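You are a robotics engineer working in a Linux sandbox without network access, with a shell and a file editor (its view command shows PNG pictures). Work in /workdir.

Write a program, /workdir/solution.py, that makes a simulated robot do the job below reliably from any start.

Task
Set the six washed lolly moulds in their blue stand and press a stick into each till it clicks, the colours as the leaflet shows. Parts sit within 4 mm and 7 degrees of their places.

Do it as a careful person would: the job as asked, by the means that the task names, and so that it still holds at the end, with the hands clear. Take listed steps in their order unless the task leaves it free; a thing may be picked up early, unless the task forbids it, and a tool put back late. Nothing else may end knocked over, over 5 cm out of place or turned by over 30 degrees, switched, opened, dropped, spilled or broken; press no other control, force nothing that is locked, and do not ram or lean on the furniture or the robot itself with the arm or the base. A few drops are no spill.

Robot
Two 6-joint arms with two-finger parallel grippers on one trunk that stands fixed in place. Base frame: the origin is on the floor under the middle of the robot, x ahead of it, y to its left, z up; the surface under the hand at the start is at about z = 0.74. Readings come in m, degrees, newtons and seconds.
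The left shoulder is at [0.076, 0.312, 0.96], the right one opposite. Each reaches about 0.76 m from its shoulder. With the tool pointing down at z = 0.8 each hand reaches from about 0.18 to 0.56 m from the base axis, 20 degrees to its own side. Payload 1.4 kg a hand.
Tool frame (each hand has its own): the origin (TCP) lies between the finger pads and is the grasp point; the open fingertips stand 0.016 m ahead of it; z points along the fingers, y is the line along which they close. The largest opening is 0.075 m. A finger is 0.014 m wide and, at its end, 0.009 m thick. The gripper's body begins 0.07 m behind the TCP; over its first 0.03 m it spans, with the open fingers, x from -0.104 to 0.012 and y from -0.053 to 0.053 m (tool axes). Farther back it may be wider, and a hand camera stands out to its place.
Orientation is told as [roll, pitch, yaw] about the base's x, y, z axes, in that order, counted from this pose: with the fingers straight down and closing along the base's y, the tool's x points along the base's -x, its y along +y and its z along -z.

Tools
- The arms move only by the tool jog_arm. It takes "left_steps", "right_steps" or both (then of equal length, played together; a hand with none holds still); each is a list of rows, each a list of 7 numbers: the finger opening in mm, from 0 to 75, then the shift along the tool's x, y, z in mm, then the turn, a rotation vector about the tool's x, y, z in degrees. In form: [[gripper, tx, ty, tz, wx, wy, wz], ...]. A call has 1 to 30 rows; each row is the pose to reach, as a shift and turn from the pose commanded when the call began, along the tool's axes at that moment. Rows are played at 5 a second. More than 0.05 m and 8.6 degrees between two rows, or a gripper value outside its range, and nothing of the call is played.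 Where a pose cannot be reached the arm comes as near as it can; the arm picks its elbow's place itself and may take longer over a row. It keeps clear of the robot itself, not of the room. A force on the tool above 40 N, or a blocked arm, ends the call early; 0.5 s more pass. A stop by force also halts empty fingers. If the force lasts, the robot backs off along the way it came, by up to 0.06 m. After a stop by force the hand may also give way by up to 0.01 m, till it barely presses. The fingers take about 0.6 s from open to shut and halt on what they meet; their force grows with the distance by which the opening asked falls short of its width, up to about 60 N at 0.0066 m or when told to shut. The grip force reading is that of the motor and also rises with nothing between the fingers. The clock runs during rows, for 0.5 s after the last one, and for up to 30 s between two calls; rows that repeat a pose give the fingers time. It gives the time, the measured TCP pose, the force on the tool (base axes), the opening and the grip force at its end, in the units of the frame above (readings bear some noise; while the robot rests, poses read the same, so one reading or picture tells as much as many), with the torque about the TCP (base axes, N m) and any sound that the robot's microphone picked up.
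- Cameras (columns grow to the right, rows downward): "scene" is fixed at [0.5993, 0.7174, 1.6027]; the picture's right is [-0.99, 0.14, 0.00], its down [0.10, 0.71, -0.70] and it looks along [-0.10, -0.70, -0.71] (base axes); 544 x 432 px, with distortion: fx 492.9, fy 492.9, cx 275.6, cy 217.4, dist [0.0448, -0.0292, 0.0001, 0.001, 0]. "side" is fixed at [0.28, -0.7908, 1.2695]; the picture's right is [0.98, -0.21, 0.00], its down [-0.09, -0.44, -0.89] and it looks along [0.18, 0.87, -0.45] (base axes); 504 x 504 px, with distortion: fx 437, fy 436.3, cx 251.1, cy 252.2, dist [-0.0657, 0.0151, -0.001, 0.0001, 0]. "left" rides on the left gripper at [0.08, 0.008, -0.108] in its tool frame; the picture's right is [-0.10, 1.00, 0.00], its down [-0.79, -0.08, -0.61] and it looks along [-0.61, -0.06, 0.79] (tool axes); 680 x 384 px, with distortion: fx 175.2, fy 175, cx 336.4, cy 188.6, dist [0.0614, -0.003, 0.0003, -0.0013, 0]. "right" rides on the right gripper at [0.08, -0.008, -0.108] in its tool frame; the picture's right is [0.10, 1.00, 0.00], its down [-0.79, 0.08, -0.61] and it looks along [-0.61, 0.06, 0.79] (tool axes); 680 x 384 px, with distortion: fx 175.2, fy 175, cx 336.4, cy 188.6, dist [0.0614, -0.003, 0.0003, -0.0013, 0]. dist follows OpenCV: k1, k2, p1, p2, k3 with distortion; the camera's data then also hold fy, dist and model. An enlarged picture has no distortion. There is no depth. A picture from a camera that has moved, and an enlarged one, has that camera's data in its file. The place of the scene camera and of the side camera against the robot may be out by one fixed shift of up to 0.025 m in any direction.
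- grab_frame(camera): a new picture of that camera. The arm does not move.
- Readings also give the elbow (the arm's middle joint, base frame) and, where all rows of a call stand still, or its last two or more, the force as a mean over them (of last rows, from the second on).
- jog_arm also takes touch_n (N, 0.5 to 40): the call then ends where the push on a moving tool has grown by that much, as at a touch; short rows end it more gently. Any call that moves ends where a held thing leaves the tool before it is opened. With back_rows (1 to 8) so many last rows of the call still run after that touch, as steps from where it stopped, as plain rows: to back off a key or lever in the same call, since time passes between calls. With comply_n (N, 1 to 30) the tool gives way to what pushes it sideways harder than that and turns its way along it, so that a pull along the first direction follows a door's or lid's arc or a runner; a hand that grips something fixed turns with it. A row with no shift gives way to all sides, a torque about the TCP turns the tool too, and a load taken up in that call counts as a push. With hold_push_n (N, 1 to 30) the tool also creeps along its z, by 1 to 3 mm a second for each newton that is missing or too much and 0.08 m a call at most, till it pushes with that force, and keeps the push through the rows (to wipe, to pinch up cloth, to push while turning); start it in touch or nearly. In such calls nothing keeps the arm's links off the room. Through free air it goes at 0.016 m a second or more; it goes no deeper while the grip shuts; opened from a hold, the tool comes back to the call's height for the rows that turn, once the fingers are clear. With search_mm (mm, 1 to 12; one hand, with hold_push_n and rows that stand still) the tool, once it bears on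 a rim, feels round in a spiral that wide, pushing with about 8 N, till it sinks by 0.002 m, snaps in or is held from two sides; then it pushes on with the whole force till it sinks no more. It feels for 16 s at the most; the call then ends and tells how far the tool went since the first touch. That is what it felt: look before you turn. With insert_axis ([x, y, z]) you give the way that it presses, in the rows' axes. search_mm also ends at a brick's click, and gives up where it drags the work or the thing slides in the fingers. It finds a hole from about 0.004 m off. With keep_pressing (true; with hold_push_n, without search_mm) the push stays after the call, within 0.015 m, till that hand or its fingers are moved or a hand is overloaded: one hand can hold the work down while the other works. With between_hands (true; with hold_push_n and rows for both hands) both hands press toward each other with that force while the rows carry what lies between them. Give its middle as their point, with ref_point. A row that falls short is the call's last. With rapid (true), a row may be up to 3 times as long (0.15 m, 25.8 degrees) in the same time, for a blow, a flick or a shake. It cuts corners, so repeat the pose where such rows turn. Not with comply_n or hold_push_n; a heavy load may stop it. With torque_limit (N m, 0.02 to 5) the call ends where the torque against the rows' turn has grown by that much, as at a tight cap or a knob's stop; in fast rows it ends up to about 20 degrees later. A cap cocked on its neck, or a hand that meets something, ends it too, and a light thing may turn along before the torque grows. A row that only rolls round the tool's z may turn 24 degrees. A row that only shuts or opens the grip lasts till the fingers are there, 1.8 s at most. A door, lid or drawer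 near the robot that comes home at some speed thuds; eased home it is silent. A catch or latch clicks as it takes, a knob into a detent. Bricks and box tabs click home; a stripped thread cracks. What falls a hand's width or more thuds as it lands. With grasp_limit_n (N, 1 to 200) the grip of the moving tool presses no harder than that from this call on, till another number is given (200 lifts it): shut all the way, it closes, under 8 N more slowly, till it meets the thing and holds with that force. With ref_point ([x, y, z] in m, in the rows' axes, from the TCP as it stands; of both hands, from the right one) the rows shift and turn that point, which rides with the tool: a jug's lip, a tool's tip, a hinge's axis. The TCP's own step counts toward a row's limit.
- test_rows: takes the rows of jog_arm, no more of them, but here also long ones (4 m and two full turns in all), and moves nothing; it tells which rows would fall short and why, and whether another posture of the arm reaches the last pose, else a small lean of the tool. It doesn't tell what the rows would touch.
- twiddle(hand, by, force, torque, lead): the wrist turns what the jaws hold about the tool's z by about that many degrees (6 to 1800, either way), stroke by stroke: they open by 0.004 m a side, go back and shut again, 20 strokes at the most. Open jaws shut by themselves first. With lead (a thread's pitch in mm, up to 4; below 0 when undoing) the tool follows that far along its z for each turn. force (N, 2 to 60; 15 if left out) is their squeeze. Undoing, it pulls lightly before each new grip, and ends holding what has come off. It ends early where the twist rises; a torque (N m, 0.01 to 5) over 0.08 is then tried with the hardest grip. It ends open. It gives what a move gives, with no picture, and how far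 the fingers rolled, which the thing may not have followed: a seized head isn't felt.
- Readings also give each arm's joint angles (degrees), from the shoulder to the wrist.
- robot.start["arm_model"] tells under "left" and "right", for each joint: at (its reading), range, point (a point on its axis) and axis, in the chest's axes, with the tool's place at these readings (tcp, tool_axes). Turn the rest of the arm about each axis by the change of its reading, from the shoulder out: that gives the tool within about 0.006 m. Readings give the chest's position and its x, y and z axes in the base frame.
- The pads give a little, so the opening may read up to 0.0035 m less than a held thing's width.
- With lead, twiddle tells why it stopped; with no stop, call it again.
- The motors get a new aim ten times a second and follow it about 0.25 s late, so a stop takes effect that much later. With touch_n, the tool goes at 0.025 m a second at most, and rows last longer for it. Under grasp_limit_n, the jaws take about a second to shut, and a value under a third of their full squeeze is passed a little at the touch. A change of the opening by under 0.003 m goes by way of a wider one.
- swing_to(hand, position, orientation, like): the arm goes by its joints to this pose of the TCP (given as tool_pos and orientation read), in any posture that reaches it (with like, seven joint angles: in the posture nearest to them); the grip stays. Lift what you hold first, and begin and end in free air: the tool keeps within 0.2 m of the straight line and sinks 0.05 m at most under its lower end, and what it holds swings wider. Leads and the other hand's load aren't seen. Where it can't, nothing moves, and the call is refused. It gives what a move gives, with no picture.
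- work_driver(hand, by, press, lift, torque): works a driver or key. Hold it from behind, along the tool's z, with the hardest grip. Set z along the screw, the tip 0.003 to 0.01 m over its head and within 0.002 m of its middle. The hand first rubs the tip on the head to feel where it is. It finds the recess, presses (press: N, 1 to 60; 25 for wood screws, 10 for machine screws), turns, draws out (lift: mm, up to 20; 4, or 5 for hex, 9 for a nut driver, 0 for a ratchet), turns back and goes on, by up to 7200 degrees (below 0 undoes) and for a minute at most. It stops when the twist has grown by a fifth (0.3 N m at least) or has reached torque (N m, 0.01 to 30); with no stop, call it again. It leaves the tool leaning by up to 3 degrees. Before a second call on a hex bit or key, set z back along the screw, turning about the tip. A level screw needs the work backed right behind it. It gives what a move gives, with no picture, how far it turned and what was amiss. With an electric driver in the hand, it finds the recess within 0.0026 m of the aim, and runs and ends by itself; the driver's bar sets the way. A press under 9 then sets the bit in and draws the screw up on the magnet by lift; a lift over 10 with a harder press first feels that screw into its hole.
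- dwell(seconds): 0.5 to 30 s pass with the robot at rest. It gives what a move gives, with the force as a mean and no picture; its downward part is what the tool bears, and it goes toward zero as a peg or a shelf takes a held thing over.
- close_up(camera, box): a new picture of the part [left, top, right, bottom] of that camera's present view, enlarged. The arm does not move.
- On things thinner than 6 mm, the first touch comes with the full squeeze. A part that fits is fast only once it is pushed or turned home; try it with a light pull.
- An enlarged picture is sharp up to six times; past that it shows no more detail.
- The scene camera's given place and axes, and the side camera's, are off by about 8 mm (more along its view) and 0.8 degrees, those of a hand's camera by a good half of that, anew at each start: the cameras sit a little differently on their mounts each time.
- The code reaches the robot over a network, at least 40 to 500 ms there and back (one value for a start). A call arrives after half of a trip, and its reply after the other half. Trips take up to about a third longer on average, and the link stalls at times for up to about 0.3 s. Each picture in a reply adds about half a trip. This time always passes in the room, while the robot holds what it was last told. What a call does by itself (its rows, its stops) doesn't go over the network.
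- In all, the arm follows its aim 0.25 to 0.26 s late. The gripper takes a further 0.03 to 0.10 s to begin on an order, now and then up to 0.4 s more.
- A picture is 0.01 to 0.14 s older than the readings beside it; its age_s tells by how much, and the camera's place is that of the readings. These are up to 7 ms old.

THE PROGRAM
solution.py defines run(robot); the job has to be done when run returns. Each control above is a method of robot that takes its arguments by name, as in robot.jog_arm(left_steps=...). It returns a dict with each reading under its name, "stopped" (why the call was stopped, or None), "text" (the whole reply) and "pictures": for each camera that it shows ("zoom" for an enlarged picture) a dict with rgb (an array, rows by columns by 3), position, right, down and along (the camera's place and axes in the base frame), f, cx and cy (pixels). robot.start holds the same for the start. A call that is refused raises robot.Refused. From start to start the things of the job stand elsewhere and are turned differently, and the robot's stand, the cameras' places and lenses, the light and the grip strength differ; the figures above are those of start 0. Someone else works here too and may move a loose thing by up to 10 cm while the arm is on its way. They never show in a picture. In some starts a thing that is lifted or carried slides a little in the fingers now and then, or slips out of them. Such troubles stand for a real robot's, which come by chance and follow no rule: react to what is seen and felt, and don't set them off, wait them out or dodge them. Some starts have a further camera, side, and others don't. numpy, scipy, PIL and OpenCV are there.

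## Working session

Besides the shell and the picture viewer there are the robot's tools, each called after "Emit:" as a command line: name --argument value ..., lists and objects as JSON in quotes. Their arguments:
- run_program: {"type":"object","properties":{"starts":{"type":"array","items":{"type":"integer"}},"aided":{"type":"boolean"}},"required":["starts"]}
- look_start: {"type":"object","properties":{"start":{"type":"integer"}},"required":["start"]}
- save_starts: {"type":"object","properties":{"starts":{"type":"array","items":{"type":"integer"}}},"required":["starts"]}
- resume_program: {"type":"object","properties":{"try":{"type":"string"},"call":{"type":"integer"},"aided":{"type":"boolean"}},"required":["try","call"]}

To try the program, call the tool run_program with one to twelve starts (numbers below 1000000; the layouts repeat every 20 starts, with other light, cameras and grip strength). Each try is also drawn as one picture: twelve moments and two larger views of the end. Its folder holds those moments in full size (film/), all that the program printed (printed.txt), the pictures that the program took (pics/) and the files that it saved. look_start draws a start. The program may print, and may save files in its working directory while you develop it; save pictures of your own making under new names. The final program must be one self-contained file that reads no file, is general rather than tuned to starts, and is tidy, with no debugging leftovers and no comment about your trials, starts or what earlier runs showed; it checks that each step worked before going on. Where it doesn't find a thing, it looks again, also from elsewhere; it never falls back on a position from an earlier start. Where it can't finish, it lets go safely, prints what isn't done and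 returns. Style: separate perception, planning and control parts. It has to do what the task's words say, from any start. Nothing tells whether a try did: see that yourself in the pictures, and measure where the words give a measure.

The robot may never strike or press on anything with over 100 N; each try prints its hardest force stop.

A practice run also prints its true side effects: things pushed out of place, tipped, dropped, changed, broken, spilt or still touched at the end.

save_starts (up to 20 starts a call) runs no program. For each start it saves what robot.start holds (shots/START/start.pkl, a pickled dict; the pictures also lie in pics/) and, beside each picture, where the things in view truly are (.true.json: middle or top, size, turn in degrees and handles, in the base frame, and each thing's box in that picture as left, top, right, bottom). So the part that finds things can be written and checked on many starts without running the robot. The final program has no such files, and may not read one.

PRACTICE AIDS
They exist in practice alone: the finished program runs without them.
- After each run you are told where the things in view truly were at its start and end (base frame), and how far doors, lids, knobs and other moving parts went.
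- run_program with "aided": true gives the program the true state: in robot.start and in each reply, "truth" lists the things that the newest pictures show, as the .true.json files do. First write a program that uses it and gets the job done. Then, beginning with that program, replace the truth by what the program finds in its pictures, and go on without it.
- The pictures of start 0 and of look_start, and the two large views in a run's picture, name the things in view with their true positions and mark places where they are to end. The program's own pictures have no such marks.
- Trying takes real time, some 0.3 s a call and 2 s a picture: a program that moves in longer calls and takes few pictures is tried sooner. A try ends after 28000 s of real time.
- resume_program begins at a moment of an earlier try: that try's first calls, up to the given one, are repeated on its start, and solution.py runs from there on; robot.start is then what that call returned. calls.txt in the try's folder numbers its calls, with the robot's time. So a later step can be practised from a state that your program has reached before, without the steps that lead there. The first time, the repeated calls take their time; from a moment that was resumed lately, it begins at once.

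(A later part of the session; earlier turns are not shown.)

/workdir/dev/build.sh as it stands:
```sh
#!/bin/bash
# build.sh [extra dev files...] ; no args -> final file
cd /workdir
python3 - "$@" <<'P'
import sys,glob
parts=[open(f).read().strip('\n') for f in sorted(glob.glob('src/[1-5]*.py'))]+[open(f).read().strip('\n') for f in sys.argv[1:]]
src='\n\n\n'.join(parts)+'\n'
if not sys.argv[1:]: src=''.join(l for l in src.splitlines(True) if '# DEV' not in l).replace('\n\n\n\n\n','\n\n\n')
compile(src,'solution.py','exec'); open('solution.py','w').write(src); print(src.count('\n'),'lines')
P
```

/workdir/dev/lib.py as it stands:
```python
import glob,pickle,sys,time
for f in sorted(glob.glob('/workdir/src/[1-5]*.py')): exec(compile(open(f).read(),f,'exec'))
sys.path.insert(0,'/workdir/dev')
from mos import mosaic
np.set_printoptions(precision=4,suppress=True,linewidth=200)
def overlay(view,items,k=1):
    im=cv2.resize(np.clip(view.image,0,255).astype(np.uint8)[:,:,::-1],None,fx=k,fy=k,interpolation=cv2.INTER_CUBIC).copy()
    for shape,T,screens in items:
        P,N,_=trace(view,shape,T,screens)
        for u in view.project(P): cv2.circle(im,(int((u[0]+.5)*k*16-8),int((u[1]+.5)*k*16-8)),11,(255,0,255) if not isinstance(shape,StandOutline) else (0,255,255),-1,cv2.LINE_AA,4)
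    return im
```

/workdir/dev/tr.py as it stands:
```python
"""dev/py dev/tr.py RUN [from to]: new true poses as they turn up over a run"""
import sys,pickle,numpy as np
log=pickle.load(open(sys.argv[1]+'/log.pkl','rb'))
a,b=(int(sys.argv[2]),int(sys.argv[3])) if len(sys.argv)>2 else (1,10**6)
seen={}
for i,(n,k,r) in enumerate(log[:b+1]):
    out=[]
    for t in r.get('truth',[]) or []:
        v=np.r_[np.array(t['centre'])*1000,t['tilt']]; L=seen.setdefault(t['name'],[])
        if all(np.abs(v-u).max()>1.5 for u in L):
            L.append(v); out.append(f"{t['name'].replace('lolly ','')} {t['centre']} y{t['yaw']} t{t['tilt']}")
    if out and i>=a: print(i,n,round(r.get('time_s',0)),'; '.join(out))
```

```bash
cd /workdir && cat src/5_job.py
```

```text
# ======================================================================================
# The job
# ======================================================================================

HOLE_NAMES = [f"{row} {side}" for row, side in product(("back", "front"), ("left", "middle", "right"))]
STAND_SPOTS = ((0.46, 0.08), (0.46, 0.25), (0.56, 0.0), (0.36, 0.1), (0.46, -0.05))
SEARCH_SPOTS = ((0.48, 0.25), (0.48, -0.25), (0.48, 0.0), (0.6, 0.14), (0.6, -0.14), (0.34, 0.14), (0.34, -0.14),
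                (0.40, 0.42), (0.40, -0.42), (0.58, 0.38), (0.58, -0.38))
CALIBRATION_VIEWS = ((0.13, 0, 45, 0), (0.15, 25, 30, 45), (0.15, -25, 35, -45), (0.20, 0, 15, 0))
OTHER_SIDES = (0, 35, -35, 60, -60)
ATTEMPTS = 10
ROUNDS = 2
TOUCH = 20
PULL = 12 * MM
ARM_RANGE = 0.7


def dg(A, B): return (gap(A, B) / np.r_[[MM] * 3, [DEG] * 3]).round(1)  # DEV


class Unavailable(Trouble):
    """A part is nowhere to be seen, or no hand can get at it."""


class Job:
    def __init__(self, robot):
        self.arms = left, right = Arm(robot, "left"), Arm(robot, "right")
        left.partner, right.partner = right, left
        self.scene = Scene()
        self.last_seen = []
        self.failed_grasps = []
        self.attempt = 0

    # ---- getting about ----

    @property
    def holder(self):
        return next((arm for arm in self.arms if arm.part), None)

    def nearest_arm(self, point):
        return min(self.arms, key=lambda arm: np.linalg.norm(arm.chain.points[0] - point))

    def travel(self, arm, goal):
        route = plan_route(arm, self.scene, goal, arm.partner.carried(arm.partner.tool))
        if route is None:
            raise Trouble(f"the {arm.side} arm has no clear way")
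        arm.travel(route)

    def park(self, arm):
        goal = plan_park(arm)
        if np.linalg.norm(arm.tool[:3, 3] - goal[:3, 3]) > 0.06:
            self.travel(arm, goal)

    def go_alone(self, arm, goal):
        """Travel with the other arm out of the way."""
        self.park(arm.partner)
        self.travel(arm, goal)

    def face(self, arm, target, distance, *attitude):
        """Bring a hand's camera to face the target. Tells whether it could."""
        goal = plan_view(arm, self.scene, target, distance, *attitude)
        if goal is not None:
            self.go_alone(arm, goal)
            if arm.opening != WIDE_OPEN and not arm.part:
                arm.set_fingers(WIDE_OPEN)
        return goal is not None

    # ---- getting to know the room ----

    def screens(self, arm, *without):
        return self.scene.bodies(*without) + hand_bodies(arm.partner.width, arm.partner.tool)

    def first_sight(self, arm):
        """Find the fingers and then the stand in a hand's camera."""
        side, fingers_found = np.sign(arm.chain.points[0, 1]), False
        for x, y in STAND_SPOTS:
            if self.face(arm, np.array([x, side * y, SURFACE_HEIGHT]), 0.26, 0, 10):
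                arm.gains = white_balance(arm.look().image)
                fingers_found = fingers_found or arm.find_fingers()
                fit = fingers_found and find_stand(arm.look(place(arm.tool, grid((-0.1, 0.1), (-0.2, 0.2), (0.22,)))))
                if fit:
                    return fit
        raise Trouble(f"the {arm.side} camera found no {'stand' if fingers_found else 'fingers'}")

    def learn_from(self, arm, distance, *attitude):
        """Calibrate an arm on one more view of the stand. Tells whether the stand was in its place."""
        stand = self.scene.stand
        if not self.face(arm, stand.pose[:3, 3], distance, *attitude):
            return False
        fit = locate_stand(arm.look(cloud([stand])), stand.pose, spread(8, 2), span=18 * MM)
        print("calib", arm.side, round(fit.support, 2), round(fit.seen, 2), dg(stand.pose, fit.pose))  # DEV
        if fit.good():
            arm.learn(fit, stand.pose)
        return fit.good()

    def calibrate(self):
        """Fit the errors of both arms to views of the stand, which has to stay in its place meanwhile."""
        for _ in range(3):
            self.scene.stand, counts = None, []
            for arm in self.arms:
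                arm.chain.unlearn()
                fit = self.first_sight(arm)
                self.scene.stand = self.scene.stand or Body(STAND, aligned(fit.pose, UP))
                arm.learn(fit, self.scene.stand.pose)
                counts.append(sum(self.learn_from(arm, *view) for view in CALIBRATION_VIEWS))
            if min(counts) >= 3 and self.learn_from(self.arms[0], 0.12, -20, 60):
                return
        raise Trouble("the arms could not be calibrated on the stand")

    def read_leaflet(self):
        """Read the colours of the sticks off the leaflet, which stands behind the work."""
        for y, z in product((0.05, -0.15, 0.25, -0.35), (0.1, 0.0)):
            target = np.array([0.82, y, self.scene.floor + z])
            arm = self.nearest_arm(target)
            if self.face(arm, target, 0.33, 0, 60):
                self.scene.colours = read_plan(arm.look(target + grid((0,), (-0.25, 0.2), (-0.12, 0.12))))
                print("leaflet", y, z, self.scene.colours)  # DEV
                if self.scene.colours:
                    return
        raise Trouble("the leaflet could not be read")

    # ---- keeping track of the parts ----

    def forget(self, part):
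        """Note that a part is no longer where it was thought to be."""
        self.scene.parts.remove(part)
        self.last_seen.insert(0, tuple(part.pose[:2, 3]))

    def check_stand(self, arm, view):
        scene = self.scene
        if not locate_stand(view, scene.stand.pose, spread(2, 0.3), scene.open_holes(), self.screens(arm, scene.stand)).good():
            fit = find_stand(view, scene.open_holes())
            print("stand lost", fit and dg(scene.stand.pose, fit.pose))  # DEV
            if fit:
                scene.move_stand(fit.pose)

    def check_parts(self, arm, view, spot):
        """Correct the parts that are in plain sight round a spot, and forget those that are gone."""
        for part in list(self.scene.parts):
            away = np.linalg.norm((part.pose[:3, 3] - spot)[:2])
            if away < 0.13 and part is not arm.partner.part:
                fit = locate_part(view, part, self.screens(arm, part))
                print("check", part.name, round(fit.support, 2), round(fit.seen, 2), dg(part.pose, fit.pose))  # DEV
                if fit.seen > 0.7 and fit.support < (0.35 if part.done else 0.6):
                    self.forget(part)
                elif fit.good(0.7, 0.7) and away < 0.05 and not part.done:
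                    part.pose = fit.pose

    def find_missing(self, arm, view, spot, fallen):
        """Take up the missing parts that the picture shows in the stand's holes or round a spot."""
        scene = self.scene

        def in_area(point):
            return (np.linalg.norm((point - spot)[:2]) < 0.22 and
                    np.linalg.norm((point - self.nearest_arm(point).chain.points[0])[:2]) < ARM_RANGE)

        for kind, colour, _ in scene.missing() if fallen else ():
            for hole in scene.free_seats(kind):
                part = Part(kind, colour, scene.seat(kind, hole), hole, done=kind is MOULD)
                fit = locate_part(view, part, self.screens(arm))
                if scene.lacks(colour) and fit.good(0.75, 0.6) and within(part.pose, fit.pose, 10 * MM, 15 * DEG):
                    print("found seated", part.name, hole, dg(part.pose, fit.pose))  # DEV
                    part.pose = part.pose if part.done else fit.pose
                    scene.parts.append(part)
        for kind, colour, count in scene.missing():
            found = find_parts(view, kind, colour, scene.floor, self.screens(arm), in_area, count, fallen)
            for part in found: print("found", part.name, place(inverse(scene.stand.pose), part.pose[:3, 3]) + (.485, -.01, .816), part.pose[:3, 2], part.racked)  # DEV
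            scene.parts += found

    def survey(self, x, y, distance=0.24, fallen=True):
        """Look down on a spot, on each attempt from another side, and bring the scene there up to date."""
        spot = np.array([x, y, self.scene.floor + 0.03])
        arm = self.holder.partner if self.holder else self.nearest_arm(spot)
        beyond = 0.03 * unit((spot - arm.chain.points[0]) * (1, 1, 0))
        if not self.face(arm, spot + beyond, distance, OTHER_SIDES[self.attempt % len(OTHER_SIDES)], 12):
            return
        view = arm.look(spot + grid((-0.15, 0.15), (-0.17, 0.17), (0,)))
        if np.linalg.norm((spot - self.scene.stand.pose[:3, 3])[:2]) < 0.06:
            self.check_stand(arm, view)
        self.check_parts(arm, view, spot)
        self.find_missing(arm, view, spot, fallen)

    def survey_stand(self):
        self.survey(*self.scene.stand.pose[:2, 3], 0.2)

    def search(self, colours, fallen=True):
        """Look over the table, first where a part went missing, until no part of these colours is missing."""
        spots, self.last_seen = self.last_seen[:2], []
        spots += sorted(SEARCH_SPOTS, key=lambda spot: np.linalg.norm(np.subtract(spot, spots[0]))) if spots else SEARCH_SPOTS
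        for x, y in spots:
            if any(map(self.scene.lacks, colours)):
                self.survey(x, y, fallen=fallen)

    def choose(self, kind, hole):
        """The part that is next for a hole, freshly seen; None if the hole turns out to be done."""
        scene = self.scene
        colour = "white" if kind is MOULD else scene.colours[hole]
        for _ in range(3):
            if self.last_seen or not scene.loose(colour):
                self.search([colour])
            if (kind, hole) not in scene.undone():
                return None
            if not scene.loose(colour):
                raise Unavailable(f"no loose {colour} {kind.name} was found")
            part = scene.loose(colour)[0]
            self.survey(*part.pose[:2, 3], 0.18)
            if part in scene.parts:
                return part
        raise Trouble(f"two looks do not agree on a {colour} {kind.name}")

    # ---- close looks ----

    def sight(self, arm, part):
        """Correct the pose of a part that the hand is about to grip."""
        view, screens, giver = arm.look(cloud([part])), self.screens(arm, part), arm.partner
        fit = locate_held(view, part, giver.tool, screens) if part is giver.part else locate_part(view, part, screens)
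        print("sight", part.name, round(fit.support, 2), round(fit.seen, 2), dg(part.pose, fit.pose))  # DEV
        if not fit.good():
            if part is not giver.part:
                self.forget(part)
                self.find_missing(arm, view, part.pose[:3, 3], fallen=True)
            raise Trouble(f"the {part.name} is not where it was expected")
        expected, part.pose = part.pose, fit.pose
        if part is giver.part and not within(expected, fit.pose, 10 * MM, 12 * DEG):
            giver.hold(part)
            raise Trouble(f"the {part.name} has slid in the fingers")

    def sight_held(self, arm, view):
        """Correct how the held part sits in the fingers. Tells whether it was seen."""
        part = arm.part
        fit = locate_held(view, part, arm.tool, self.screens(arm, part))
        print("held", part.name, round(fit.support, 2), round(fit.seen, 2), dg(part.pose, fit.pose))  # DEV
        if fit.good():
            part.pose = fit.pose
            arm.hold(part)
        return fit.good()

    def look_at_hole(self, arm, hole, *also):
        region = place(self.scene.stand.pose, HOLES[hole] + grid((-0.06, 0.06), (-0.07, 0.07), (0, 0.05)))
        return arm.look(np.vstack([region, cloud(also)]))

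    def sight_seat(self, arm, view, kind, hole):
        """Where the picture shows the seat for a part: a hole of the stand, or the rim of the mould in it."""
        scene, mould = self.scene, self.scene.seated(MOULD, hole)
        if kind is STICK:
            fit = locate_part(view, mould, self.screens(arm, mould))
            print("mould", round(fit.support, 2), round(fit.seen, 2), dg(mould.pose, fit.pose))  # DEV
            return place(fit.pose, RIM_HEIGHT * UP) if fit.good() else None
        fit = locate_stand(view, scene.stand.pose, spread(2, 0.3), scene.open_holes(), self.screens(arm, scene.stand))
        print("stand", round(fit.support, 2), round(fit.seen, 2), dg(scene.stand.pose, fit.pose))  # DEV
        return place(fit.pose, HOLES[hole]) if fit.good(0.6, 0.1) else None

    # ---- handling ----

    def take(self, grasp, part):
        """From the stand-off, go round a part and grip it. If that fails, back off."""
        arm, start = grasp.arm, grasp.arm.tool
        try:
            for _ in range(3):
                self.sight(arm, part)
                start = backed(part.pose @ grasp.tool)
                off = np.linalg.norm(gap(arm.tool, start)[:3])
                if off > 4 * MM:
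                    arm.go(start)
                if off < 9 * MM:
                    break
            goal = part.pose @ grasp.tool
            arm.go(goal, touch_n=TOUCH)
            arm.settle(goal)
            arm.shut()
            expected = 2 * part.shape.radius(grip_height(inverse(grasp.tool)))
            print("grip", arm.width, round(expected, 4), arm.force, dg(goal, arm.tool))  # DEV
            if not max(expected - 4.5 * MM, EMPTY) < arm.width < expected + 3 * MM:
                raise Trouble(f"the fingers did not close on the {part.name}")
        except Trouble:
            arm.set_fingers(grasp.opening)
            arm.back_off(start)
            raise
        arm.hold(part)

    def release(self, arm):
        """Open the fingers and draw the hand back."""
        opening = opening_for(arm.part.kind, grip_height(arm.grip))
        arm.part = None
        arm.set_fingers(opening)
        arm.back_off(arm.tool)

    def grip(self, part, hole):
        """Grip a loose part with the hand that suits, and give that arm."""
        grasp = plan_pick(self.arms, self.scene, part, hole, self.failed_grasps)
        if grasp is None:
            part.setbacks += 1
            raise Unavailable(f"no hand can get at the {part.name}")
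        arm, goal = grasp.arm, part.pose @ grasp.tool
        print("pick", part.name, arm.side, goal[:3, 2:].T.ravel())  # DEV
        arm.opening = grasp.opening
        try:
            self.go_alone(arm, backed(goal))
            self.take(grasp, part)
        except Trouble:
            self.failed_grasps.append(goal)
            raise
        return arm

    def lift(self, arm):
        part = arm.part
        part.racked, part.hole = False, None
        arm.go(shifted(arm.tool, lift_of(part)), pace=0.4)

    def pass_on(self, giver, hole):
        taker, part = giver.partner, giver.part
        meeting = plan_meeting(giver, taker, self.scene, hole)
        if meeting is None:
            self.set_down(giver)
            raise Trouble(f"the hands cannot pass the {part.name}")
        offer, grasp = meeting
        print("meet", offer[:3, 2:].T.ravel(), (offer @ giver.grip @ grasp.tool)[:3, 2:].T.ravel())  # DEV
        self.go_alone(giver, offer)
        taker.opening = grasp.opening
        self.travel(taker, backed(part.pose @ grasp.tool))
        self.take(grasp, part)
        self.release(giver)
        self.park(giver)

    def set_down(self, arm):
        """Lay the held part on a free place of the board."""
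        part, tool = arm.part, plan_set_down(arm, self.scene)
        if tool is None:
            raise Trouble(f"there is no free place for the {part.name}")
        self.go_alone(arm, shifted(tool, 0.07 * UP))
        arm.reach(shifted(tool, -2 * MM * UP), touch_n=TOUCH / 2)
        self.release(arm)
        self.forget(part)

    def line_up(self, arm, hole):
        """Hold the part straight over its seat, and give the tool's pose for when it is in."""
        part = arm.part
        for _ in range(3):
            view = self.look_at_hole(arm, hole, part)
            if not self.sight_held(arm, view):
                raise Trouble(f"the {part.name} is not seen in the hand")
            seat = self.sight_seat(arm, view, part.kind, hole)
            if seat is None:
                self.survey_stand()
                raise Trouble(f"the seat for the {part.name} is not where it was expected")
            down = pose(aligned(part.pose, self.scene.stand.pose[:3, 2])[:3, :3], seat) @ inverse(arm.grip)
            above = shifted(down, rise_of(part))
            if not within(arm.tool, above, 15 * MM, 8 * DEG):
                break
            close = within(arm.tool, above, 6 * MM, 4 * DEG)
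            arm.go(above)
            if close:
                return down
        raise Trouble(f"the {part.name} has slid in the fingers")

    def holds_fast(self, arm, hole):
        """Pull the held stick up a little: whether its mould comes along. If it does, both are set back."""
        start, mould = arm.tool, self.scene.seated(MOULD, hole)
        arm.go(shifted(start, PULL * UP))
        view, screens = self.look_at_hole(arm, hole), self.screens(arm, mould)
        stayed, came = (refine(view, mould.seen_shape, mould.colour, shifted(mould.pose, rise * UP), spread(2, 1), screens)
                        for rise in (0, arm.tool[2, 3] - start[2, 3]))
        print("pull", stayed.support, came.support, came.seen)  # DEV
        fast = came.support > max(stayed.support, 0.5)
        if fast:
            arm.reach(start, touch_n=TOUCH / 2)
        return fast

    def press(self, arm, down, hole):
        """Push a stick home in small steps until it clicks."""
        for depth in (0, 2, 4, 6, 8):
            reply = arm.reach(shifted(down, -depth * MM * UP), touch_n=TOUCH)
            print("press", depth, dg(down, arm.tool), arm.force)  # DEV
            if arm.snapped:
                return
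            if reply["stopped"]:
                break
        if arm.has_lost or not self.holds_fast(arm, hole):
            raise Trouble(f"the {arm.part.name} did not click")

    def leave(self, arm, hole):
        """Let go of a part in its hole, and see that it sits there."""
        part = arm.part
        self.release(arm)
        part.pose, part.hole = self.scene.seat(part.kind, hole), hole
        fit = locate_part(self.look_at_hole(arm, hole), part, self.screens(arm, part))
        print("home", part.name, round(fit.support, 2), round(fit.seen, 2), dg(part.pose, fit.pose))  # DEV
        part.done = fit.good(0.55) and within(part.pose, fit.pose, 8 * MM, 7 * DEG)
        if not part.done:
            self.forget(part)
            raise Trouble(f"the {part.name} is not seated")

    def put(self, arm, seat, hole):
        part, rise = arm.part, rise_of(arm.part)
        self.go_alone(arm, shifted(seat, rise) @ inverse(arm.grip))
        down = self.line_up(arm, hole)
        arm.snapped = False
        try:
            arm.go(shifted(down, 14 * MM * UP), touch_n=TOUCH)
            arm.settle(shifted(down, 14 * MM * UP))
            if part.kind is STICK:
                self.press(arm, down, hole)
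            else:
                arm.reach(down, touch_n=TOUCH / 2)
                print("down", dg(down, arm.tool), arm.force)  # DEV
        except Trouble:
            if arm.has_lost:
                self.forget(part)
                self.release(arm)
            else:
                arm.reach(shifted(down, rise))
            raise
        self.leave(arm, hole)

    # ---- the whole ----

    def advance(self, kind, hole):
        """Bring a part home from wherever it is now."""
        if not self.holder:
            part = self.choose(kind, hole)
            if part is None:
                return
            arm = self.grip(part, hole)
            if part.hole == hole and self.holds_fast(arm, hole):
                return self.leave(arm, hole)
            self.lift(arm)
        for _ in range(3):
            seat = plan_put(self.holder, self.scene, hole)
            if seat is not None:
                return self.put(self.holder, seat, hole)
            self.pass_on(self.holder, hole)
        raise Trouble(f"no hand can put the {kind.name} in")

    def note_losses(self):
        for arm in self.arms:
            if arm.part:
                arm.shut()
            if arm.has_lost:
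                self.forget(arm.part)
                arm.part = None

    def fill(self, kind, hole):
        """Try for a hole until it is done. A part that keeps failing is put down and gripped anew."""
        self.failed_grasps, in_hand, unavailable = [], 0, 0
        for self.attempt in range(ATTEMPTS):
            if unavailable == 3 or (kind is STICK and not self.scene.seated(MOULD, hole)):
                break
            try:
                if in_hand >= 3:
                    self.set_down(self.holder)
                return self.advance(kind, hole)
            except Trouble as trouble:
                print(f"{HOLE_NAMES[hole]} {kind.name}: {trouble}")
                self.note_losses()
                in_hand = in_hand + 1 if self.holder else 0
                unavailable += isinstance(trouble, Unavailable)
        if self.holder:
            self.set_down(self.holder)

    def do(self):
        self.calibrate()
        self.read_leaflet()
        self.search(("white",) + STICK_COLOURS, fallen=False)
        self.scene.note_racks()
        for _ in range(ROUNDS):
            for step in self.scene.undone():
                if step in self.scene.undone():
                    self.fill(*step)
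            self.attempt = 0
            self.survey_stand()
            if not self.scene.undone():
                return

    def finish(self):
        """Put down what is still held, take the hands away and tell what is not done."""
        try:
            self.note_losses()
            if self.holder:
                self.set_down(self.holder)
            for arm in self.arms:
                self.park(arm)
        except Trouble as trouble:
            print(f"Could not clear the hands: {trouble}")
        undone = [f"{HOLE_NAMES[hole]} {kind.name}" for kind, hole in self.scene.undone()]
        print(f"Not done: {', '.join(undone)}" if undone else "All six moulds stand with their sticks clicked in.")


def run(robot):
    job = Job(robot)
    try:
        job.do()
    except Exception as trouble:
        print(_tb.format_exc())  # DEV
        print(f"Stopped: {trouble}")
    job.finish()
```

```bash
cd /workdir && dev/build.sh dev/x_drop.py dev/wrap.py
```

```text
1956 lines
```

Emit:
run_program --starts '[19,5,7,12]' --aided true

```text
start 19: the program ran to its end; ended at 1090 s after 467 calls; force stops 0; side effects: none; picture: runs/014_start19/film.png
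truly, at the start (base frame, m): lolly mould middle [0.583, 0.325, 0.771], turned -90.0 degrees; lolly mould middle [0.583, 0.25, 0.771], turned -90.0 degrees; lolly mould middle [0.583, 0.175, 0.771], turned -90.0 degrees; lolly mould middle [0.413, 0.325, 0.771], turned -90.0 degrees; lolly mould middle [0.413, 0.25, 0.771], turned -90.0 degrees; lolly mould middle [0.413, 0.175, 0.771], turned -90.0 degrees; lolly stick middle [0.405, -0.31, 0.802], turned -90.0 degrees; lolly stick middle [0.405, -0.21, 0.802], turned -90.0 degrees; lolly stick middle [0.485, -0.31, 0.802], turned -90.0 degrees; lolly stick middle [0.565, -0.21, 0.802], turned -90.0 degrees; lolly stick middle [0.565, -0.31, 0.802], turned -90.0 degrees; lolly stick middle [0.485, -0.21, 0.802], turned -90.0 degrees; mould stand middle [0.485, -0.01, 0.783], turned -90.0 degrees; wooden draining board middle [0.505, -0.01, 0.771], turned -90.0 degrees
truly, at the end (base frame, m): lolly mould middle [0.448, 0.058, 0.803], turned 125.0 degrees; lolly mould middle [0.449, -0.078, 0.803], turned -158.0 degrees; lolly mould middle [0.523, -0.012, 0.803], turned 134.0 degrees; lolly mould middle [0.448, -0.011, 0.803], turned 123.0 degrees; lolly mould middle [0.52, 0.056, 0.803], turned 158.0 degrees; lolly mould middle [0.52, -0.078, 0.803], turned 74.0 degrees; lolly stick middle [0.52, 0.056, 0.838], turned 83.0 degrees; lolly stick middle [0.523, -0.012, 0.838], turned -55.0 degrees; lolly stick middle [0.52, -0.078, 0.838], turned -78.0 degrees; lolly stick middle [0.448, 0.058, 0.838], turned -74.0 degrees; lolly stick middle [0.448, -0.011, 0.838], turned -67.0 degrees; lolly stick middle [0.449, -0.078, 0.838], turned -55.0 degrees
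[80] TEST DROP white mould by right at [ 0.519 -0.08   0.937] row 12/14
[80] back right mould: the right arm was stopped: the held thing left the tool (test)
[162] TEST DROP white mould by left at [0.488 0.052 0.912] row 12/20
[162] back left mould: the left arm was stopped: the held thing left the tool (test)
[342] TEST DROP red stick by right at [ 0.413 -0.322  0.855] row 1/6
[342] back left stick: the right arm was stopped: the held thing left the tool (test)
[345] back left stick: the red stick is not seen in the hand
[348] back left stick: the red stick is not seen in the hand
[367] TEST DROP red stick by left at [0.491 0.067 0.905] row 12/30
[367] back left stick: the left arm was stopped: the held thing left the tool (test)
[467] All six moulds stand with their sticks clicked in.

start 5: the program ran to its end; ended at 1535 s after 563 calls; force stops 0; side effects: none; picture: runs/014_start5/film.png
truly, at the start (base frame, m): lolly mould middle [0.583, 0.325, 0.771], turned -90.0 degrees; lolly mould middle [0.583, 0.25, 0.771], turned -90.0 degrees; lolly mould middle [0.583, 0.175, 0.771], turned -90.0 degrees; lolly mould middle [0.413, 0.325, 0.771], turned -90.0 degrees; lolly mould middle [0.413, 0.25, 0.771], turned -90.0 degrees; lolly mould middle [0.413, 0.175, 0.771], turned -90.0 degrees; lolly stick middle [0.405, -0.31, 0.802], turned -90.0 degrees; lolly stick middle [0.405, -0.21, 0.802], turned -90.0 degrees; lolly stick middle [0.485, -0.31, 0.802], turned -90.0 degrees; lolly stick middle [0.565, -0.21, 0.802], turned -90.0 degrees; lolly stick middle [0.565, -0.31, 0.802], turned -90.0 degrees; lolly stick middle [0.485, -0.21, 0.802], turned -90.0 degrees
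truly, at the end (base frame, m): lolly mould middle [0.451, 0.055, 0.803], turned 135.0 degrees; lolly mould middle [0.45, -0.077, 0.803], turned 135.0 degrees; lolly mould middle [0.522, -0.009, 0.803], turned 132.0 degrees; lolly mould middle [0.451, -0.011, 0.803], turned -133.0 degrees; lolly mould middle [0.522, 0.056, 0.803], turned 135.0 degrees; lolly mould middle [0.523, -0.079, 0.803], turned 133.0 degrees; lolly stick middle [0.522, 0.056, 0.838], turned -54.0 degrees; lolly stick middle [0.522, -0.009, 0.838], turned -179.0 degrees; lolly stick middle [0.523, -0.259, 0.768], turned -42.0 degrees; lolly stick middle [0.451, 0.055, 0.838], turned -60.0 degrees; lolly stick middle [0.451, -0.011, 0.838], turned -70.0 degrees; lolly stick middle [0.45, -0.077, 0.838], turned -44.0 degrees
[101] back middle mould: the white mould is not where it was expected
[209] TEST DROP white mould by left at [0.429 0.227 0.823] row 6/17
[209] front middle mould: the left arm was stopped: the held thing left the tool (test)
[224] TEST DROP white mould by left at [0.43  0.183 0.816] row 2/12
[224] front middle mould: the left arm was stopped: the held thing left the tool (test)
[239] front middle mould: the fingers did not close on the white mould
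[310] TEST DROP purple stick by right at [ 0.506 -0.251  0.904] row 1/10
[310] back right stick: the right arm was stopped: the held thing left the tool (test)
[340] back right stick: no loose purple stick was found
[345] back right stick: no hand can get at the purple stick
[348] back right stick: no hand can get at the purple stick
[357] TEST DROP yellow stick by right at [ 0.507 -0.049  0.962] row 5/10
[357] back middle stick: the right arm was stopped: the held thing left the tool (test)
[386] back middle stick: two looks do not agree on a yellow stick
[409] back middle stick: the fingers did not close on the yellow stick
[458] back left stick: the red stick has slid in the fingers
[540] back right stick: no hand can get at the purple stick
[542] back right stick: no hand can get at the purple stick
[555] back right stick: the fingers did not close on the purple stick
[559] back right stick: no hand can get at the purple stick
[563] Not done: back right stick

start 7: the program ran to its end; ended at 876 s after 453 calls; force stops 0; side effects: none; picture: runs/014_start7/film.png
truly, at the start (base frame, m): lolly mould middle [0.583, 0.325, 0.771], turned -90.0 degrees; lolly mould middle [0.583, 0.25, 0.771], turned -90.0 degrees; lolly mould middle [0.583, 0.175, 0.771], turned -90.0 degrees; lolly mould middle [0.413, 0.325, 0.771], turned -90.0 degrees; lolly mould middle [0.413, 0.25, 0.771], turned -90.0 degrees; lolly mould middle [0.413, 0.175, 0.771], turned -90.0 degrees; lolly stick middle [0.405, -0.31, 0.802], turned -90.0 degrees; lolly stick middle [0.405, -0.21, 0.802], turned -90.0 degrees; lolly stick middle [0.485, -0.31, 0.802], turned -90.0 degrees; lolly stick middle [0.565, -0.21, 0.802], turned -90.0 degrees; lolly stick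 middle [0.565, -0.31, 0.802], turned -90.0 degrees; lolly stick middle [0.485, -0.21, 0.802], turned -90.0 degrees; mould stand middle [0.485, -0.01, 0.783], turned -90.0 degrees; wooden draining board middle [0.505, -0.01, 0.771], turned -90.0 degrees
truly, at the end (base frame, m): lolly mould middle [0.448, 0.056, 0.803], turned 128.0 degrees; lolly mould middle [0.449, -0.077, 0.803], turned -72.0 degrees; lolly mould middle [0.522, -0.01, 0.803], turned 136.0 degrees; lolly mould middle [0.449, -0.011, 0.803], turned 125.0 degrees; lolly mould middle [0.52, 0.056, 0.803], turned -146.0 degrees; lolly mould middle [0.521, -0.078, 0.803], turned 157.0 degrees; lolly stick middle [0.52, 0.056, 0.838], turned -21.0 degrees; lolly stick middle [0.522, -0.01, 0.838], turned -98.0 degrees; lolly stick middle [0.521, -0.078, 0.838], turned -77.0 degrees; lolly stick middle [0.448, 0.056, 0.838], turned -73.0 degrees; lolly stick middle [0.449, -0.011, 0.838], turned 70.0 degrees; lolly stick middle [0.449, -0.077, 0.838], turned -59.0 degrees
[72] TEST DROP white mould by left at [0.406 0.036 0.891] row 14/17
[72] back right mould: the left arm was stopped: the held thing left the tool (test)
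[81] back right mould: the right arm fell short of its goal
[186] TEST DROP white mould by right at [ 0.42  -0.014  0.926] row 2/13
[186] front right mould: the right arm was stopped: the held thing left the tool (test)
[284] TEST DROP purple stick by right at [ 0.476 -0.29   0.901] row 0/11
[284] back right stick: the right arm was stopped: the held thing left the tool (test)
[378] TEST DROP pink stick by right at [ 0.531 -0.185  0.946] row 4/15
[378] front middle stick: the right arm was stopped: the held thing left the tool (test)
[392] front middle stick: the right arm was stopped: stopped in row 3 (right hand): the force on the tool changed by as much as was asked; the commanded pose now lies on the row's line, as far along as the tool got
[453] All six moulds stand with their sticks clicked in.

start 12: the program ran to its end; ended at 864 s after 417 calls; force stops 1, the hardest at 40 N; side effects: none; picture: runs/014_start12/film.png
truly, at the start (base frame, m): lolly mould middle [0.583, 0.325, 0.771], turned -90.0 degrees; lolly mould middle [0.583, 0.25, 0.771], turned -90.0 degrees; lolly mould middle [0.583, 0.175, 0.771], turned -90.0 degrees; lolly mould middle [0.413, 0.325, 0.771], turned -90.0 degrees; lolly mould middle [0.413, 0.25, 0.771], turned -90.0 degrees; lolly mould middle [0.413, 0.175, 0.771], turned -90.0 degrees; lolly stick middle [0.405, -0.31, 0.802], turned -90.0 degrees; lolly stick middle [0.405, -0.21, 0.802], turned -90.0 degrees; lolly stick middle [0.485, -0.31, 0.802], turned -90.0 degrees; lolly stick middle [0.565, -0.21, 0.802], turned -90.0 degrees; lolly stick middle [0.565, -0.31, 0.802], turned -90.0 degrees; lolly stick middle [0.485, -0.21, 0.802], turned -90.0 degrees; mould stand middle [0.485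, -0.01, 0.783], turned -90.0 degrees; wooden draining board middle [0.505, -0.01, 0.771], turned -90.0 degrees
truly, at the end (base frame, m): lolly mould middle [0.449, 0.056, 0.803], turned 146.0 degrees; lolly mould middle [0.45, -0.077, 0.803], turned 65.0 degrees; lolly mould middle [0.522, -0.01, 0.803], turned 135.0 degrees; lolly mould middle [0.45, -0.01, 0.803], turned 132.0 degrees; lolly mould middle [0.52, 0.058, 0.803], turned 145.0 degrees; lolly mould middle [0.522, -0.078, 0.803], turned 157.0 degrees; lolly stick middle [0.52, 0.058, 0.838], turned -30.0 degrees; lolly stick middle [0.522, -0.01, 0.838], turned -45.0 degrees; lolly stick middle [0.522, -0.078, 0.838], turned -79.0 degrees; lolly stick middle [0.449, 0.056, 0.838], turned -71.0 degrees; lolly stick middle [0.45, -0.01, 0.838], turned -74.0 degrees; lolly stick middle [0.45, -0.077, 0.838], turned -64.0 degrees
[54] back right mould: the white mould is not where it was expected
[156] TEST DROP white mould by left at [0.414 0.016 0.949] row 13/16
[156] front right mould: the left arm was stopped: the held thing left the tool (test)
[183] TEST DROP white mould by right at [ 0.436 -0.059  0.925] row 8/14
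[183] front right mould: the right arm was stopped: the held thing left the tool (test)
[354] TEST DROP pink stick by right at [ 0.565 -0.313  0.875] row 3/6
[354] front middle stick: the right arm was stopped: the held thing left the tool (test)
[388] TEST DROP green stick by right at [ 0.564 -0.211  0.863] row 2/6
[388] front left stick: the right arm was stopped: the held thing left the tool (test)
[390] front left stick: the right arm was stopped: stopped in row 5 (right hand): the held thing left the tool; the commanded pose is now the measured one
[417] All six moulds stand with their sticks clicked in.
```

View /workdir/runs/014_start5/film.png

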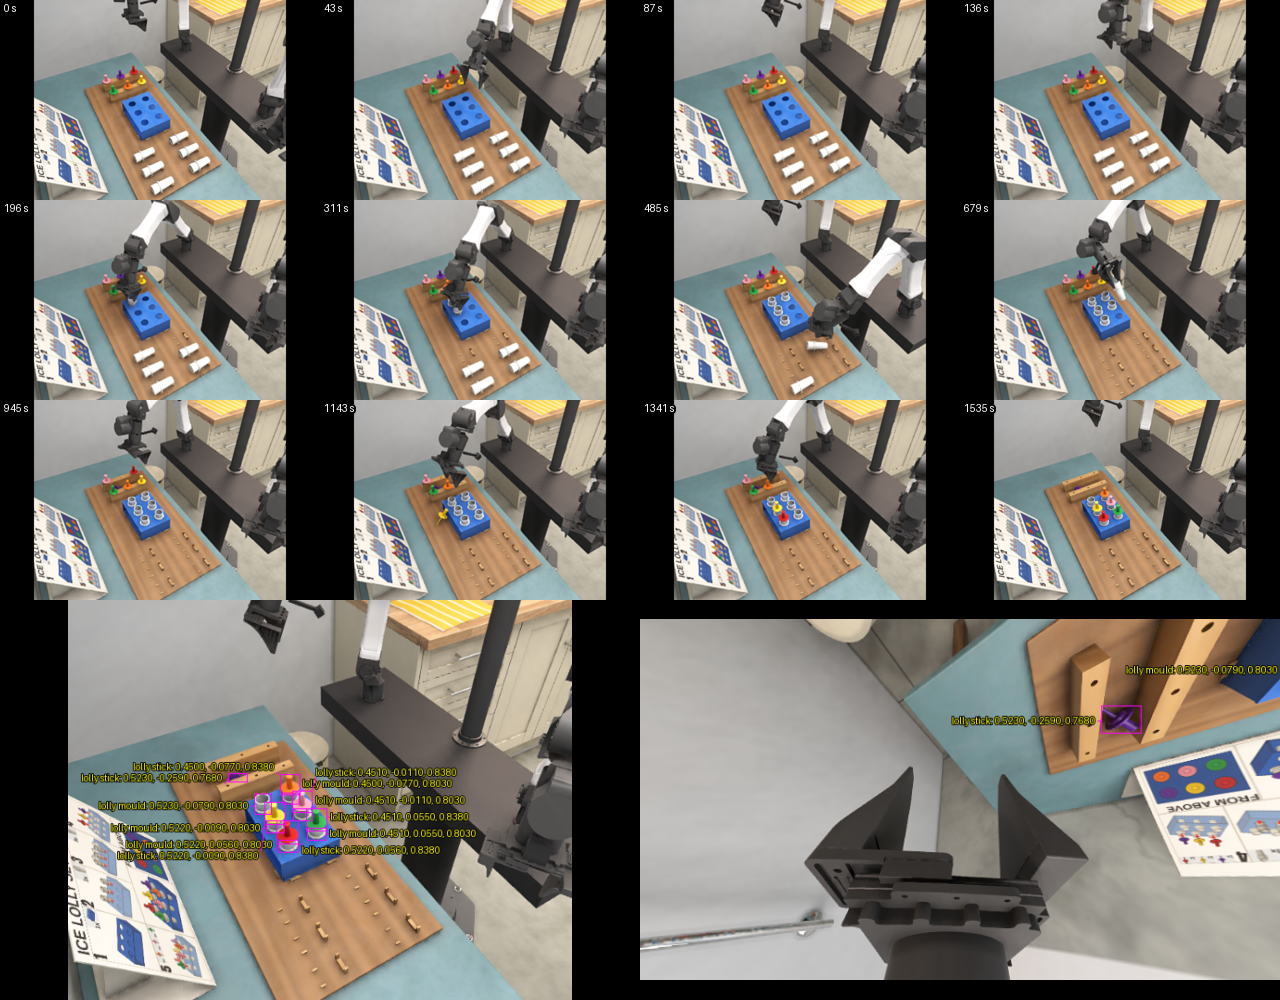

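```bash
cd /workdir && awk -F'[][]' '$2>=305 && $2<=412 || $2>=535' runs/014_start5/trace.txt | grep -v "check " | cut -c1-200 | head -90
```

```text
[306] sight purple stick 0.99 1.0 [-0.3 -0.8  0.5 -0.2 -0.1  0. ]
[308] grip 0.0129 0.0135 [1.8 0.1 0.3] [ 0.4  0.7 -0.5  0.1 -0.4  0.1]
[310] reply right the held thing left the tool (test) None 0.0 [-3.4  0.4 -0.3] [ 0.506 -0.251  0.904] []
[310] TEST DROP purple stick by right at [ 0.506 -0.251  0.904] row 1/10
[310] back right stick: the right arm was stopped: the held thing left the tool (test)
[324] found orange stick [ 0.488 -0.21   0.807] [ 0.008 -0.004  1.   ] True
[324] found yellow stick [ 0.406 -0.21   0.808] [ 0. -0.  1.] True
[340] back right stick: no loose purple stick was found
[343] found purple stick [ 0.54  -0.267  0.768] [0.801 0.519 0.299] False
[345] back right stick: no hand can get at the purple stick
[348] back right stick: no hand can get at the purple stick
[350] pick yellow stick right [ 0.362  0.343 -0.867  0.405 -0.195  0.819]
[352] sight yellow stick 0.91 1.0 [-0.6 -1.2 -0.1  0.3 -0.3  0. ]
[355] grip 0.0131 0.0135 [ 1.3 -0.6  1.6] [ 0.8  0.9  0.6  0.2 -0.1  0.2]
[357] reply right the held thing left the tool (test) None 0.0 [-5.5 -3.  -2.3] [ 0.507 -0.049  0.962] []
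[357] TEST DROP yellow stick by right at [ 0.507 -0.049  0.962] row 5/10
[357] back middle stick: the right arm was stopped: the held thing left the tool (test)
[362] found yellow stick [ 0.591 -0.039  0.783] [ 0.559  0.129 -0.819] False
[372] found yellow stick [ 0.591 -0.05   0.793] [-0.9    0.248  0.358] False
[383] found yellow stick [ 0.612 -0.053  0.774] [-0.918  0.119  0.378] False
[386] back middle stick: two looks do not agree on a yellow stick
[388] found yellow stick [ 0.586 -0.048  0.794] [-0.514  0.014  0.858] False
[390] pick yellow stick right [ 0.514 -0.014 -0.858  0.565 -0.025  0.805]
[392] sight yellow stick 1.0 0.45 [ 1.3  0.7 -0.9  0.7 -6.   0.5]
[398] grip 0.0143 0.0135 [-4.7 -3.5  0.9] [ 0.7  0.3  0.7  0.1 -0.1  0. ]
[399] meet [ 0.119  0.898 -0.423  0.406 -0.008  0.924] [ 0.291 -0.719 -0.631  0.413  0.051  0.9  ]
[402] sight yellow stick 0.83 0.82 [-3.2 -5.  -2.2 -0.8  0.1  0. ]
[406] grip 0.0173 0.0055 [-3.5  1.9  0.1] [ 0.3  1.  -1.5  0.4  0.1  0.6]
[409] back middle stick: the fingers did not close on the yellow stick
[410] meet [ 0.119  0.898 -0.423  0.406 -0.008  0.924] [ 0.291 -0.719 -0.631  0.413  0.051  0.9  ]
[540] back right stick: no hand can get at the purple stick
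[542] back right stick: no hand can get at the purple stick
[544] pick purple stick right [ 0.053  0.232 -0.971  0.557 -0.237  0.77 ]
[547] sight purple stick 0.68 0.82 [-2.3 -0.2  2.  -0.7  1.1 -0.2]
[552] grip 0.0 0.0135 [-3.4 -4.5 30.8] [-14.1   9.6   2.3   2.7   3.3  -0.3]
[555] back right stick: the fingers did not close on the purple stick
[559] back right stick: no hand can get at the purple stick
[563] Not done: back right stick
```

```bash
cd /workdir && grep -n "reply" runs/014_start12/trace.txt | grep -v "snap" | cut -c1-260; echo; grep -n "reply" runs/014_start7/trace.txt | grep -v "snap" | cut -c1-260; echo; awk -F'[][]' '$2>=70 && $2<=90 || $2>=378 && $2<=400' runs/014_start7/trace.txt | grep -v "check " | cut -c1-220; cat dev/show.py | head -30
```

```text
56:[111] reply right stopped in row 1 (right hand): the force on the tool changed by as much as was asked; the commanded pose now lies on the row's line, as far along as the tool got None 0.0334 [-3.8 -1.5 -0.7] [ 0.518 -0.012  0.848] []
63:[124] reply left stopped in row 1 (left hand): the force on the tool passed its limit at 40 N (the readings are from after the stop); the commanded pose is now the measured one None 0.0277 [-3.3  0.3  2.1] [0.4   0.249 0.772] []
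78:[156] reply left the held thing left the tool (test) None 0.0 [ 2.6 -1.6 -0.5] [0.414 0.016 0.949] []
95:[183] reply right the held thing left the tool (test) None 0.0002 [-0.3  0.3  1. ] [ 0.436 -0.059  0.925] []
189:[354] reply right the held thing left the tool (test) None 0.0 [-0.8 -0.4 -2.7] [ 0.565 -0.313  0.875] []
209:[388] reply right the held thing left the tool (test) None 0.0121 [7.1 0.9 0. ] [ 0.564 -0.211  0.863] []
212:[390] reply right stopped in row 5 (right hand): the held thing left the tool; the commanded pose is now the measured one None 0.0 [-7.6 -1.2 -2.3] [ 0.568 -0.182  0.925] []

36:[72] reply left the held thing left the tool (test) None 0.0 [2.2 0.1 0.7] [0.406 0.036 0.891] []
42:[81] reply right None None 0.0526 [-0.3 -3.3  2.3] [0.302 0.005 0.815] ["row 4 (row 4: the arm would meet the robot's body; short by 0.014 m and 4.0 degrees)"]
84:[186] reply right the held thing left the tool (test) None 0.0 [-4.  -0.6  0.2] [ 0.42  -0.014  0.926] []
122:[271] reply right stopped in row 1 (right hand): the force on the tool changed by as much as was asked; the commanded pose now lies on the row's line, as far along as the tool got None 0.0336 [-2.7 -3.   1.1] [0.438 0.064 0.833] []
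133:[284] reply right the held thing left the tool (test) None 0.0001 [-0.5  1.   0.7] [ 0.476 -0.29   0.901] []
198:[378] reply right the held thing left the tool (test) None 0.0 [6.2 2.2 0.7] [ 0.531 -0.185  0.946] []
213:[389] reply right stopped in row 3 (right hand): the force on the tool changed by as much as was asked; the commanded pose now lies on the row's line, as far along as the tool got None 0.0339 [0.  0.  4.7] [ 0.456 -0.148  0.798] []

[70] grip 0.0289 0.0298 [-1.9 -0.4 -0.4] [ 0.1  0.6 -1.4  0.2 -0.2 -0.2]
[71] meet [ 0.151 -0.894 -0.423  0.403  0.026  0.9  ] [-0.086  0.935 -0.344  0.408 -0.013  0.932]
[72] reply left the held thing left the tool (test) None 0.0 [2.2 0.1 0.7] [0.406 0.036 0.891] []
[72] TEST DROP white mould by left at [0.406 0.036 0.891] row 14/17
[72] back right mould: the left arm was stopped: the held thing left the tool (test)
[76] found white mould [0.332 0.008 0.771] [-0.948  0.277  0.156] False
[78] pick white mould right [ 0.624 -0.184 -0.759  0.3    0.024  0.77 ]
[81] reply right None None 0.0526 [-0.3 -3.3  2.3] [0.302 0.005 0.815] ["row 4 (row 4: the arm would meet the robot's body; short by 0.014 m and 4.0 degrees)"]
[81] back right mould: the right arm fell short of its goal
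[85] pick white mould right [ 0.332 -0.103 -0.938  0.303  0.024  0.769]
[89] sight white mould 0.97 1.0 [ 0.7  4.   0.6  0.1 -0.2  0.7]
[378] reply right the held thing left the tool (test) None 0.0 [6.2 2.2 0.7] [ 0.531 -0.185  0.946] []
[378] TEST DROP pink stick by right at [ 0.531 -0.185  0.946] row 4/15
[378] front middle stick: the right arm was stopped: the held thing left the tool (test)
[382] found pink stick [ 0.501 -0.141  0.77 ] [ 0.915  0.127 -0.384] False
[385] pick pink stick right [ 0.109  0.312 -0.944  0.457 -0.141  0.776]
[387] sight pink stick 0.77 0.86 [-1.2 -0.2  2.   0.  -0.3 -0.1]
[389] reply right stopped in row 3 (right hand): the force on the tool changed by as much as was asked; the commanded pose now lies on the row's line, as far along as the tool got None 0.0339 [0.  0.  4.7] [ 0.456 -0.148
[392] front middle stick: the right arm was stopped: stopped in row 3 (right hand): the force on the tool changed by as much as was asked; the commanded pose now lies on the row's line, as far along as the tool got
[396] pick pink stick right [ 0.113  0.314 -0.943  0.442 -0.143  0.78 ]
[398] sight pink stick 0.88 0.88 [ 0.9  1.7  2.6  0.1 -0.4  0.2]
"""dev/py dev/show.py RUN [--refit] idx... : overlays of logged fits"""
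exec(open('/workdir/dev/lib.py').read())
_c={}
def shape_of(n):
    if isinstance(n,str): return dict(stand=STAND,mould=MOULD.shape,stick=STICK.shape,mouldtop=TOPS[MOULD],sticktop=TOPS[STICK])[n]
    if n[0]=='standoutline': return StandOutline(n[1],n[2])
    if n[0]=='fingers': return FingerOutline(n[1])
    key=n[1].tobytes()
    if key not in _c: _c[key]=Lathe(n[1]) if n[0]=='lathe' else Hull(n[1],.1)
    return _c[key]
class Run:
    def __init__(s,run):
        s.name=run; s.log=pickle.load(open(run+'/log.pkl','rb')); s.views,s.fits=pickle.load(open(run+'/fits.pkl','rb')); s._v=(None,None)
    def pic(s,i):
        p=list(s.log[i][2]['pictures'].values())[0]; return dict(p,rgb=cv2.imdecode(p['rgb'],1))
    def view(s,i):
        if s._v[0]!=i: v=s.views[i]; s._v=(i,View(s.pic(i),v['camera'],v['gains'],v['own_hand']))
        return s._v[1]
    def screens(s,f): return [Body(shape_of(n),T) for n,T in f['screens']]
    def refit(s,f): return locate(s.view(f['i']),shape_of(f['shape']),f['colour'],f['guess'],f['sigma'],s.screens(f),**f['k'])
    def image(s,i,refit=False):
        if i not in s.views: im=s.pic(i)['rgb'][:,:,::-1].copy(); label=''
        else:
            items=[];label=''
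            for f in s.fits:
                if f['i']!=i: continue
                T,su,se=f['pose'],f['support'],f['seen']
                if refit and f['guess'] is not None: r=s.refit(f); T,su,se=r.pose,r.support,r.seen
                items.append((shape_of(f['shape']),T,s.screens(f))); label+=f" {f['colour']} {su:.2f}/{se:.2f}" if su<9 else ''
            im=overlay(s.view(i),items)
```

```bash
cd /workdir && dev/py dev/show.py runs/014_start5 402 411 547 343
```

```text
Traceback (most recent call last):
  File "/workdir/dev/show.py", line 36, in <module>
    elif x.lstrip('-').isdigit(): i=int(x); ims.append(R.image(i if i>0 else list(R.views)[i],'--refit' in a))
                                                       ~~~~~~~^^^^^^^^^^^^^^^^^^^^^^^^^^^^^^^^^^^^^^^^^^^^^^^
  File "/workdir/dev/show.py", line 22, in image
    if i not in s.views: im=s.pic(i)['rgb'][:,:,::-1].copy(); label=''
                            ~~~~~^^^
  File "/workdir/dev/show.py", line 15, in pic
    p=list(s.log[i][2]['pictures'].values())[0]; return dict(p,rgb=cv2.imdecode(p['rgb'],1))
      ~~~~~~~~~~~~~~~~~~~~~~~~~~~~~~~~~~~~~~^^^
IndexError: list index out of range
```

```bash
cd /workdir && awk -F'[][]' '$2>=409 && $2<=425' runs/014_start5/trace.txt | grep -v "check " | cut -c1-220;  dev/py dev/show.py runs/014_start5 402 404 547 343; dev/py dev/tr.py runs/014_start5 396 412 | cut -c1-250 | head -30
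```

```text
[409] back middle stick: the fingers did not close on the yellow stick
[410] meet [ 0.119  0.898 -0.423  0.406 -0.008  0.924] [ 0.291 -0.719 -0.631  0.413  0.051  0.9  ]
[414] sight yellow stick 0.77 0.81 [-3.  -4.3 -1.4 -0.9  0.2  0.3]
[416] sight yellow stick 0.84 0.76 [ 0.2  0.3  0.  -0.5 -0.1 -0.3]
[421] grip 0.0043 0.0055 [-2.8  2.6  0.9] [ 0.7  3.  -2.   0.5  0.5  0.5]
[424] meet [ 0.179 -0.888 -0.423  0.396  0.044  0.888] [-0.083  0.908 -0.411  0.419  0.003  0.926]
398 jog_arm 1185 mould [0.519, -0.076, 0.802] y143.0 t0
399 jog_arm 1187 mould [0.435, 0.058, 0.81] y135.0 t13; mould [0.434, -0.075, 0.81] y134.0 t13; mould [0.505, -0.01, 0.826] y137.0 t13; mould [0.434, -0.012, 0.809] y-134.0 t13; mould [0.506, 0.057, 0.826] y133.0 t13; mould [0.505, -0.076, 0.826] y14
400 jog_arm 1193 mould [0.451, 0.055, 0.803] y136.0 t0; mould [0.451, -0.078, 0.803] y134.0 t0; mould [0.523, -0.01, 0.803] y132.0 t0; mould [0.451, -0.011, 0.803] y-133.0 t0; mould [0.523, 0.054, 0.803] y134.0 t0; mould [0.523, -0.079, 0.803] y133.0
411 jog_arm 1219 stick [0.404, 0.007, 0.922] y-167.0 t64
412 jog_arm 1220 stick [0.411, 0.009, 0.922] y-167.0 t65Traceback (most recent call last):
  File "/workdir/dev/show.py", line 36, in <module>
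    elif x.lstrip('-').isdigit(): i=int(x); ims.append(R.image(i if i>0 else list(R.views)[i],'--refit' in a))
                                                       ~~~~~~~^^^^^^^^^^^^^^^^^^^^^^^^^^^^^^^^^^^^^^^^^^^^^^^
  File "/workdir/dev/show.py", line 22, in image
    if i not in s.views: im=s.pic(i)['rgb'][:,:,::-1].copy(); label=''
                            ~~~~~^^^
  File "/workdir/dev/show.py", line 15, in pic
    p=list(s.log[i][2]['pictures'].values())[0]; return dict(p,rgb=cv2.imdecode(p['rgb'],1))
      ~~~~~~~~~~~~~~~~~~~~~~~~~~~~~~~~~~~~~~^^^
IndexError: list index out of range
```

```bash
cd /workdir && dev/py dev/show.py runs/014_start5 392 402 547 343 2>&1 | tail -3
```

```text
(no output)
```

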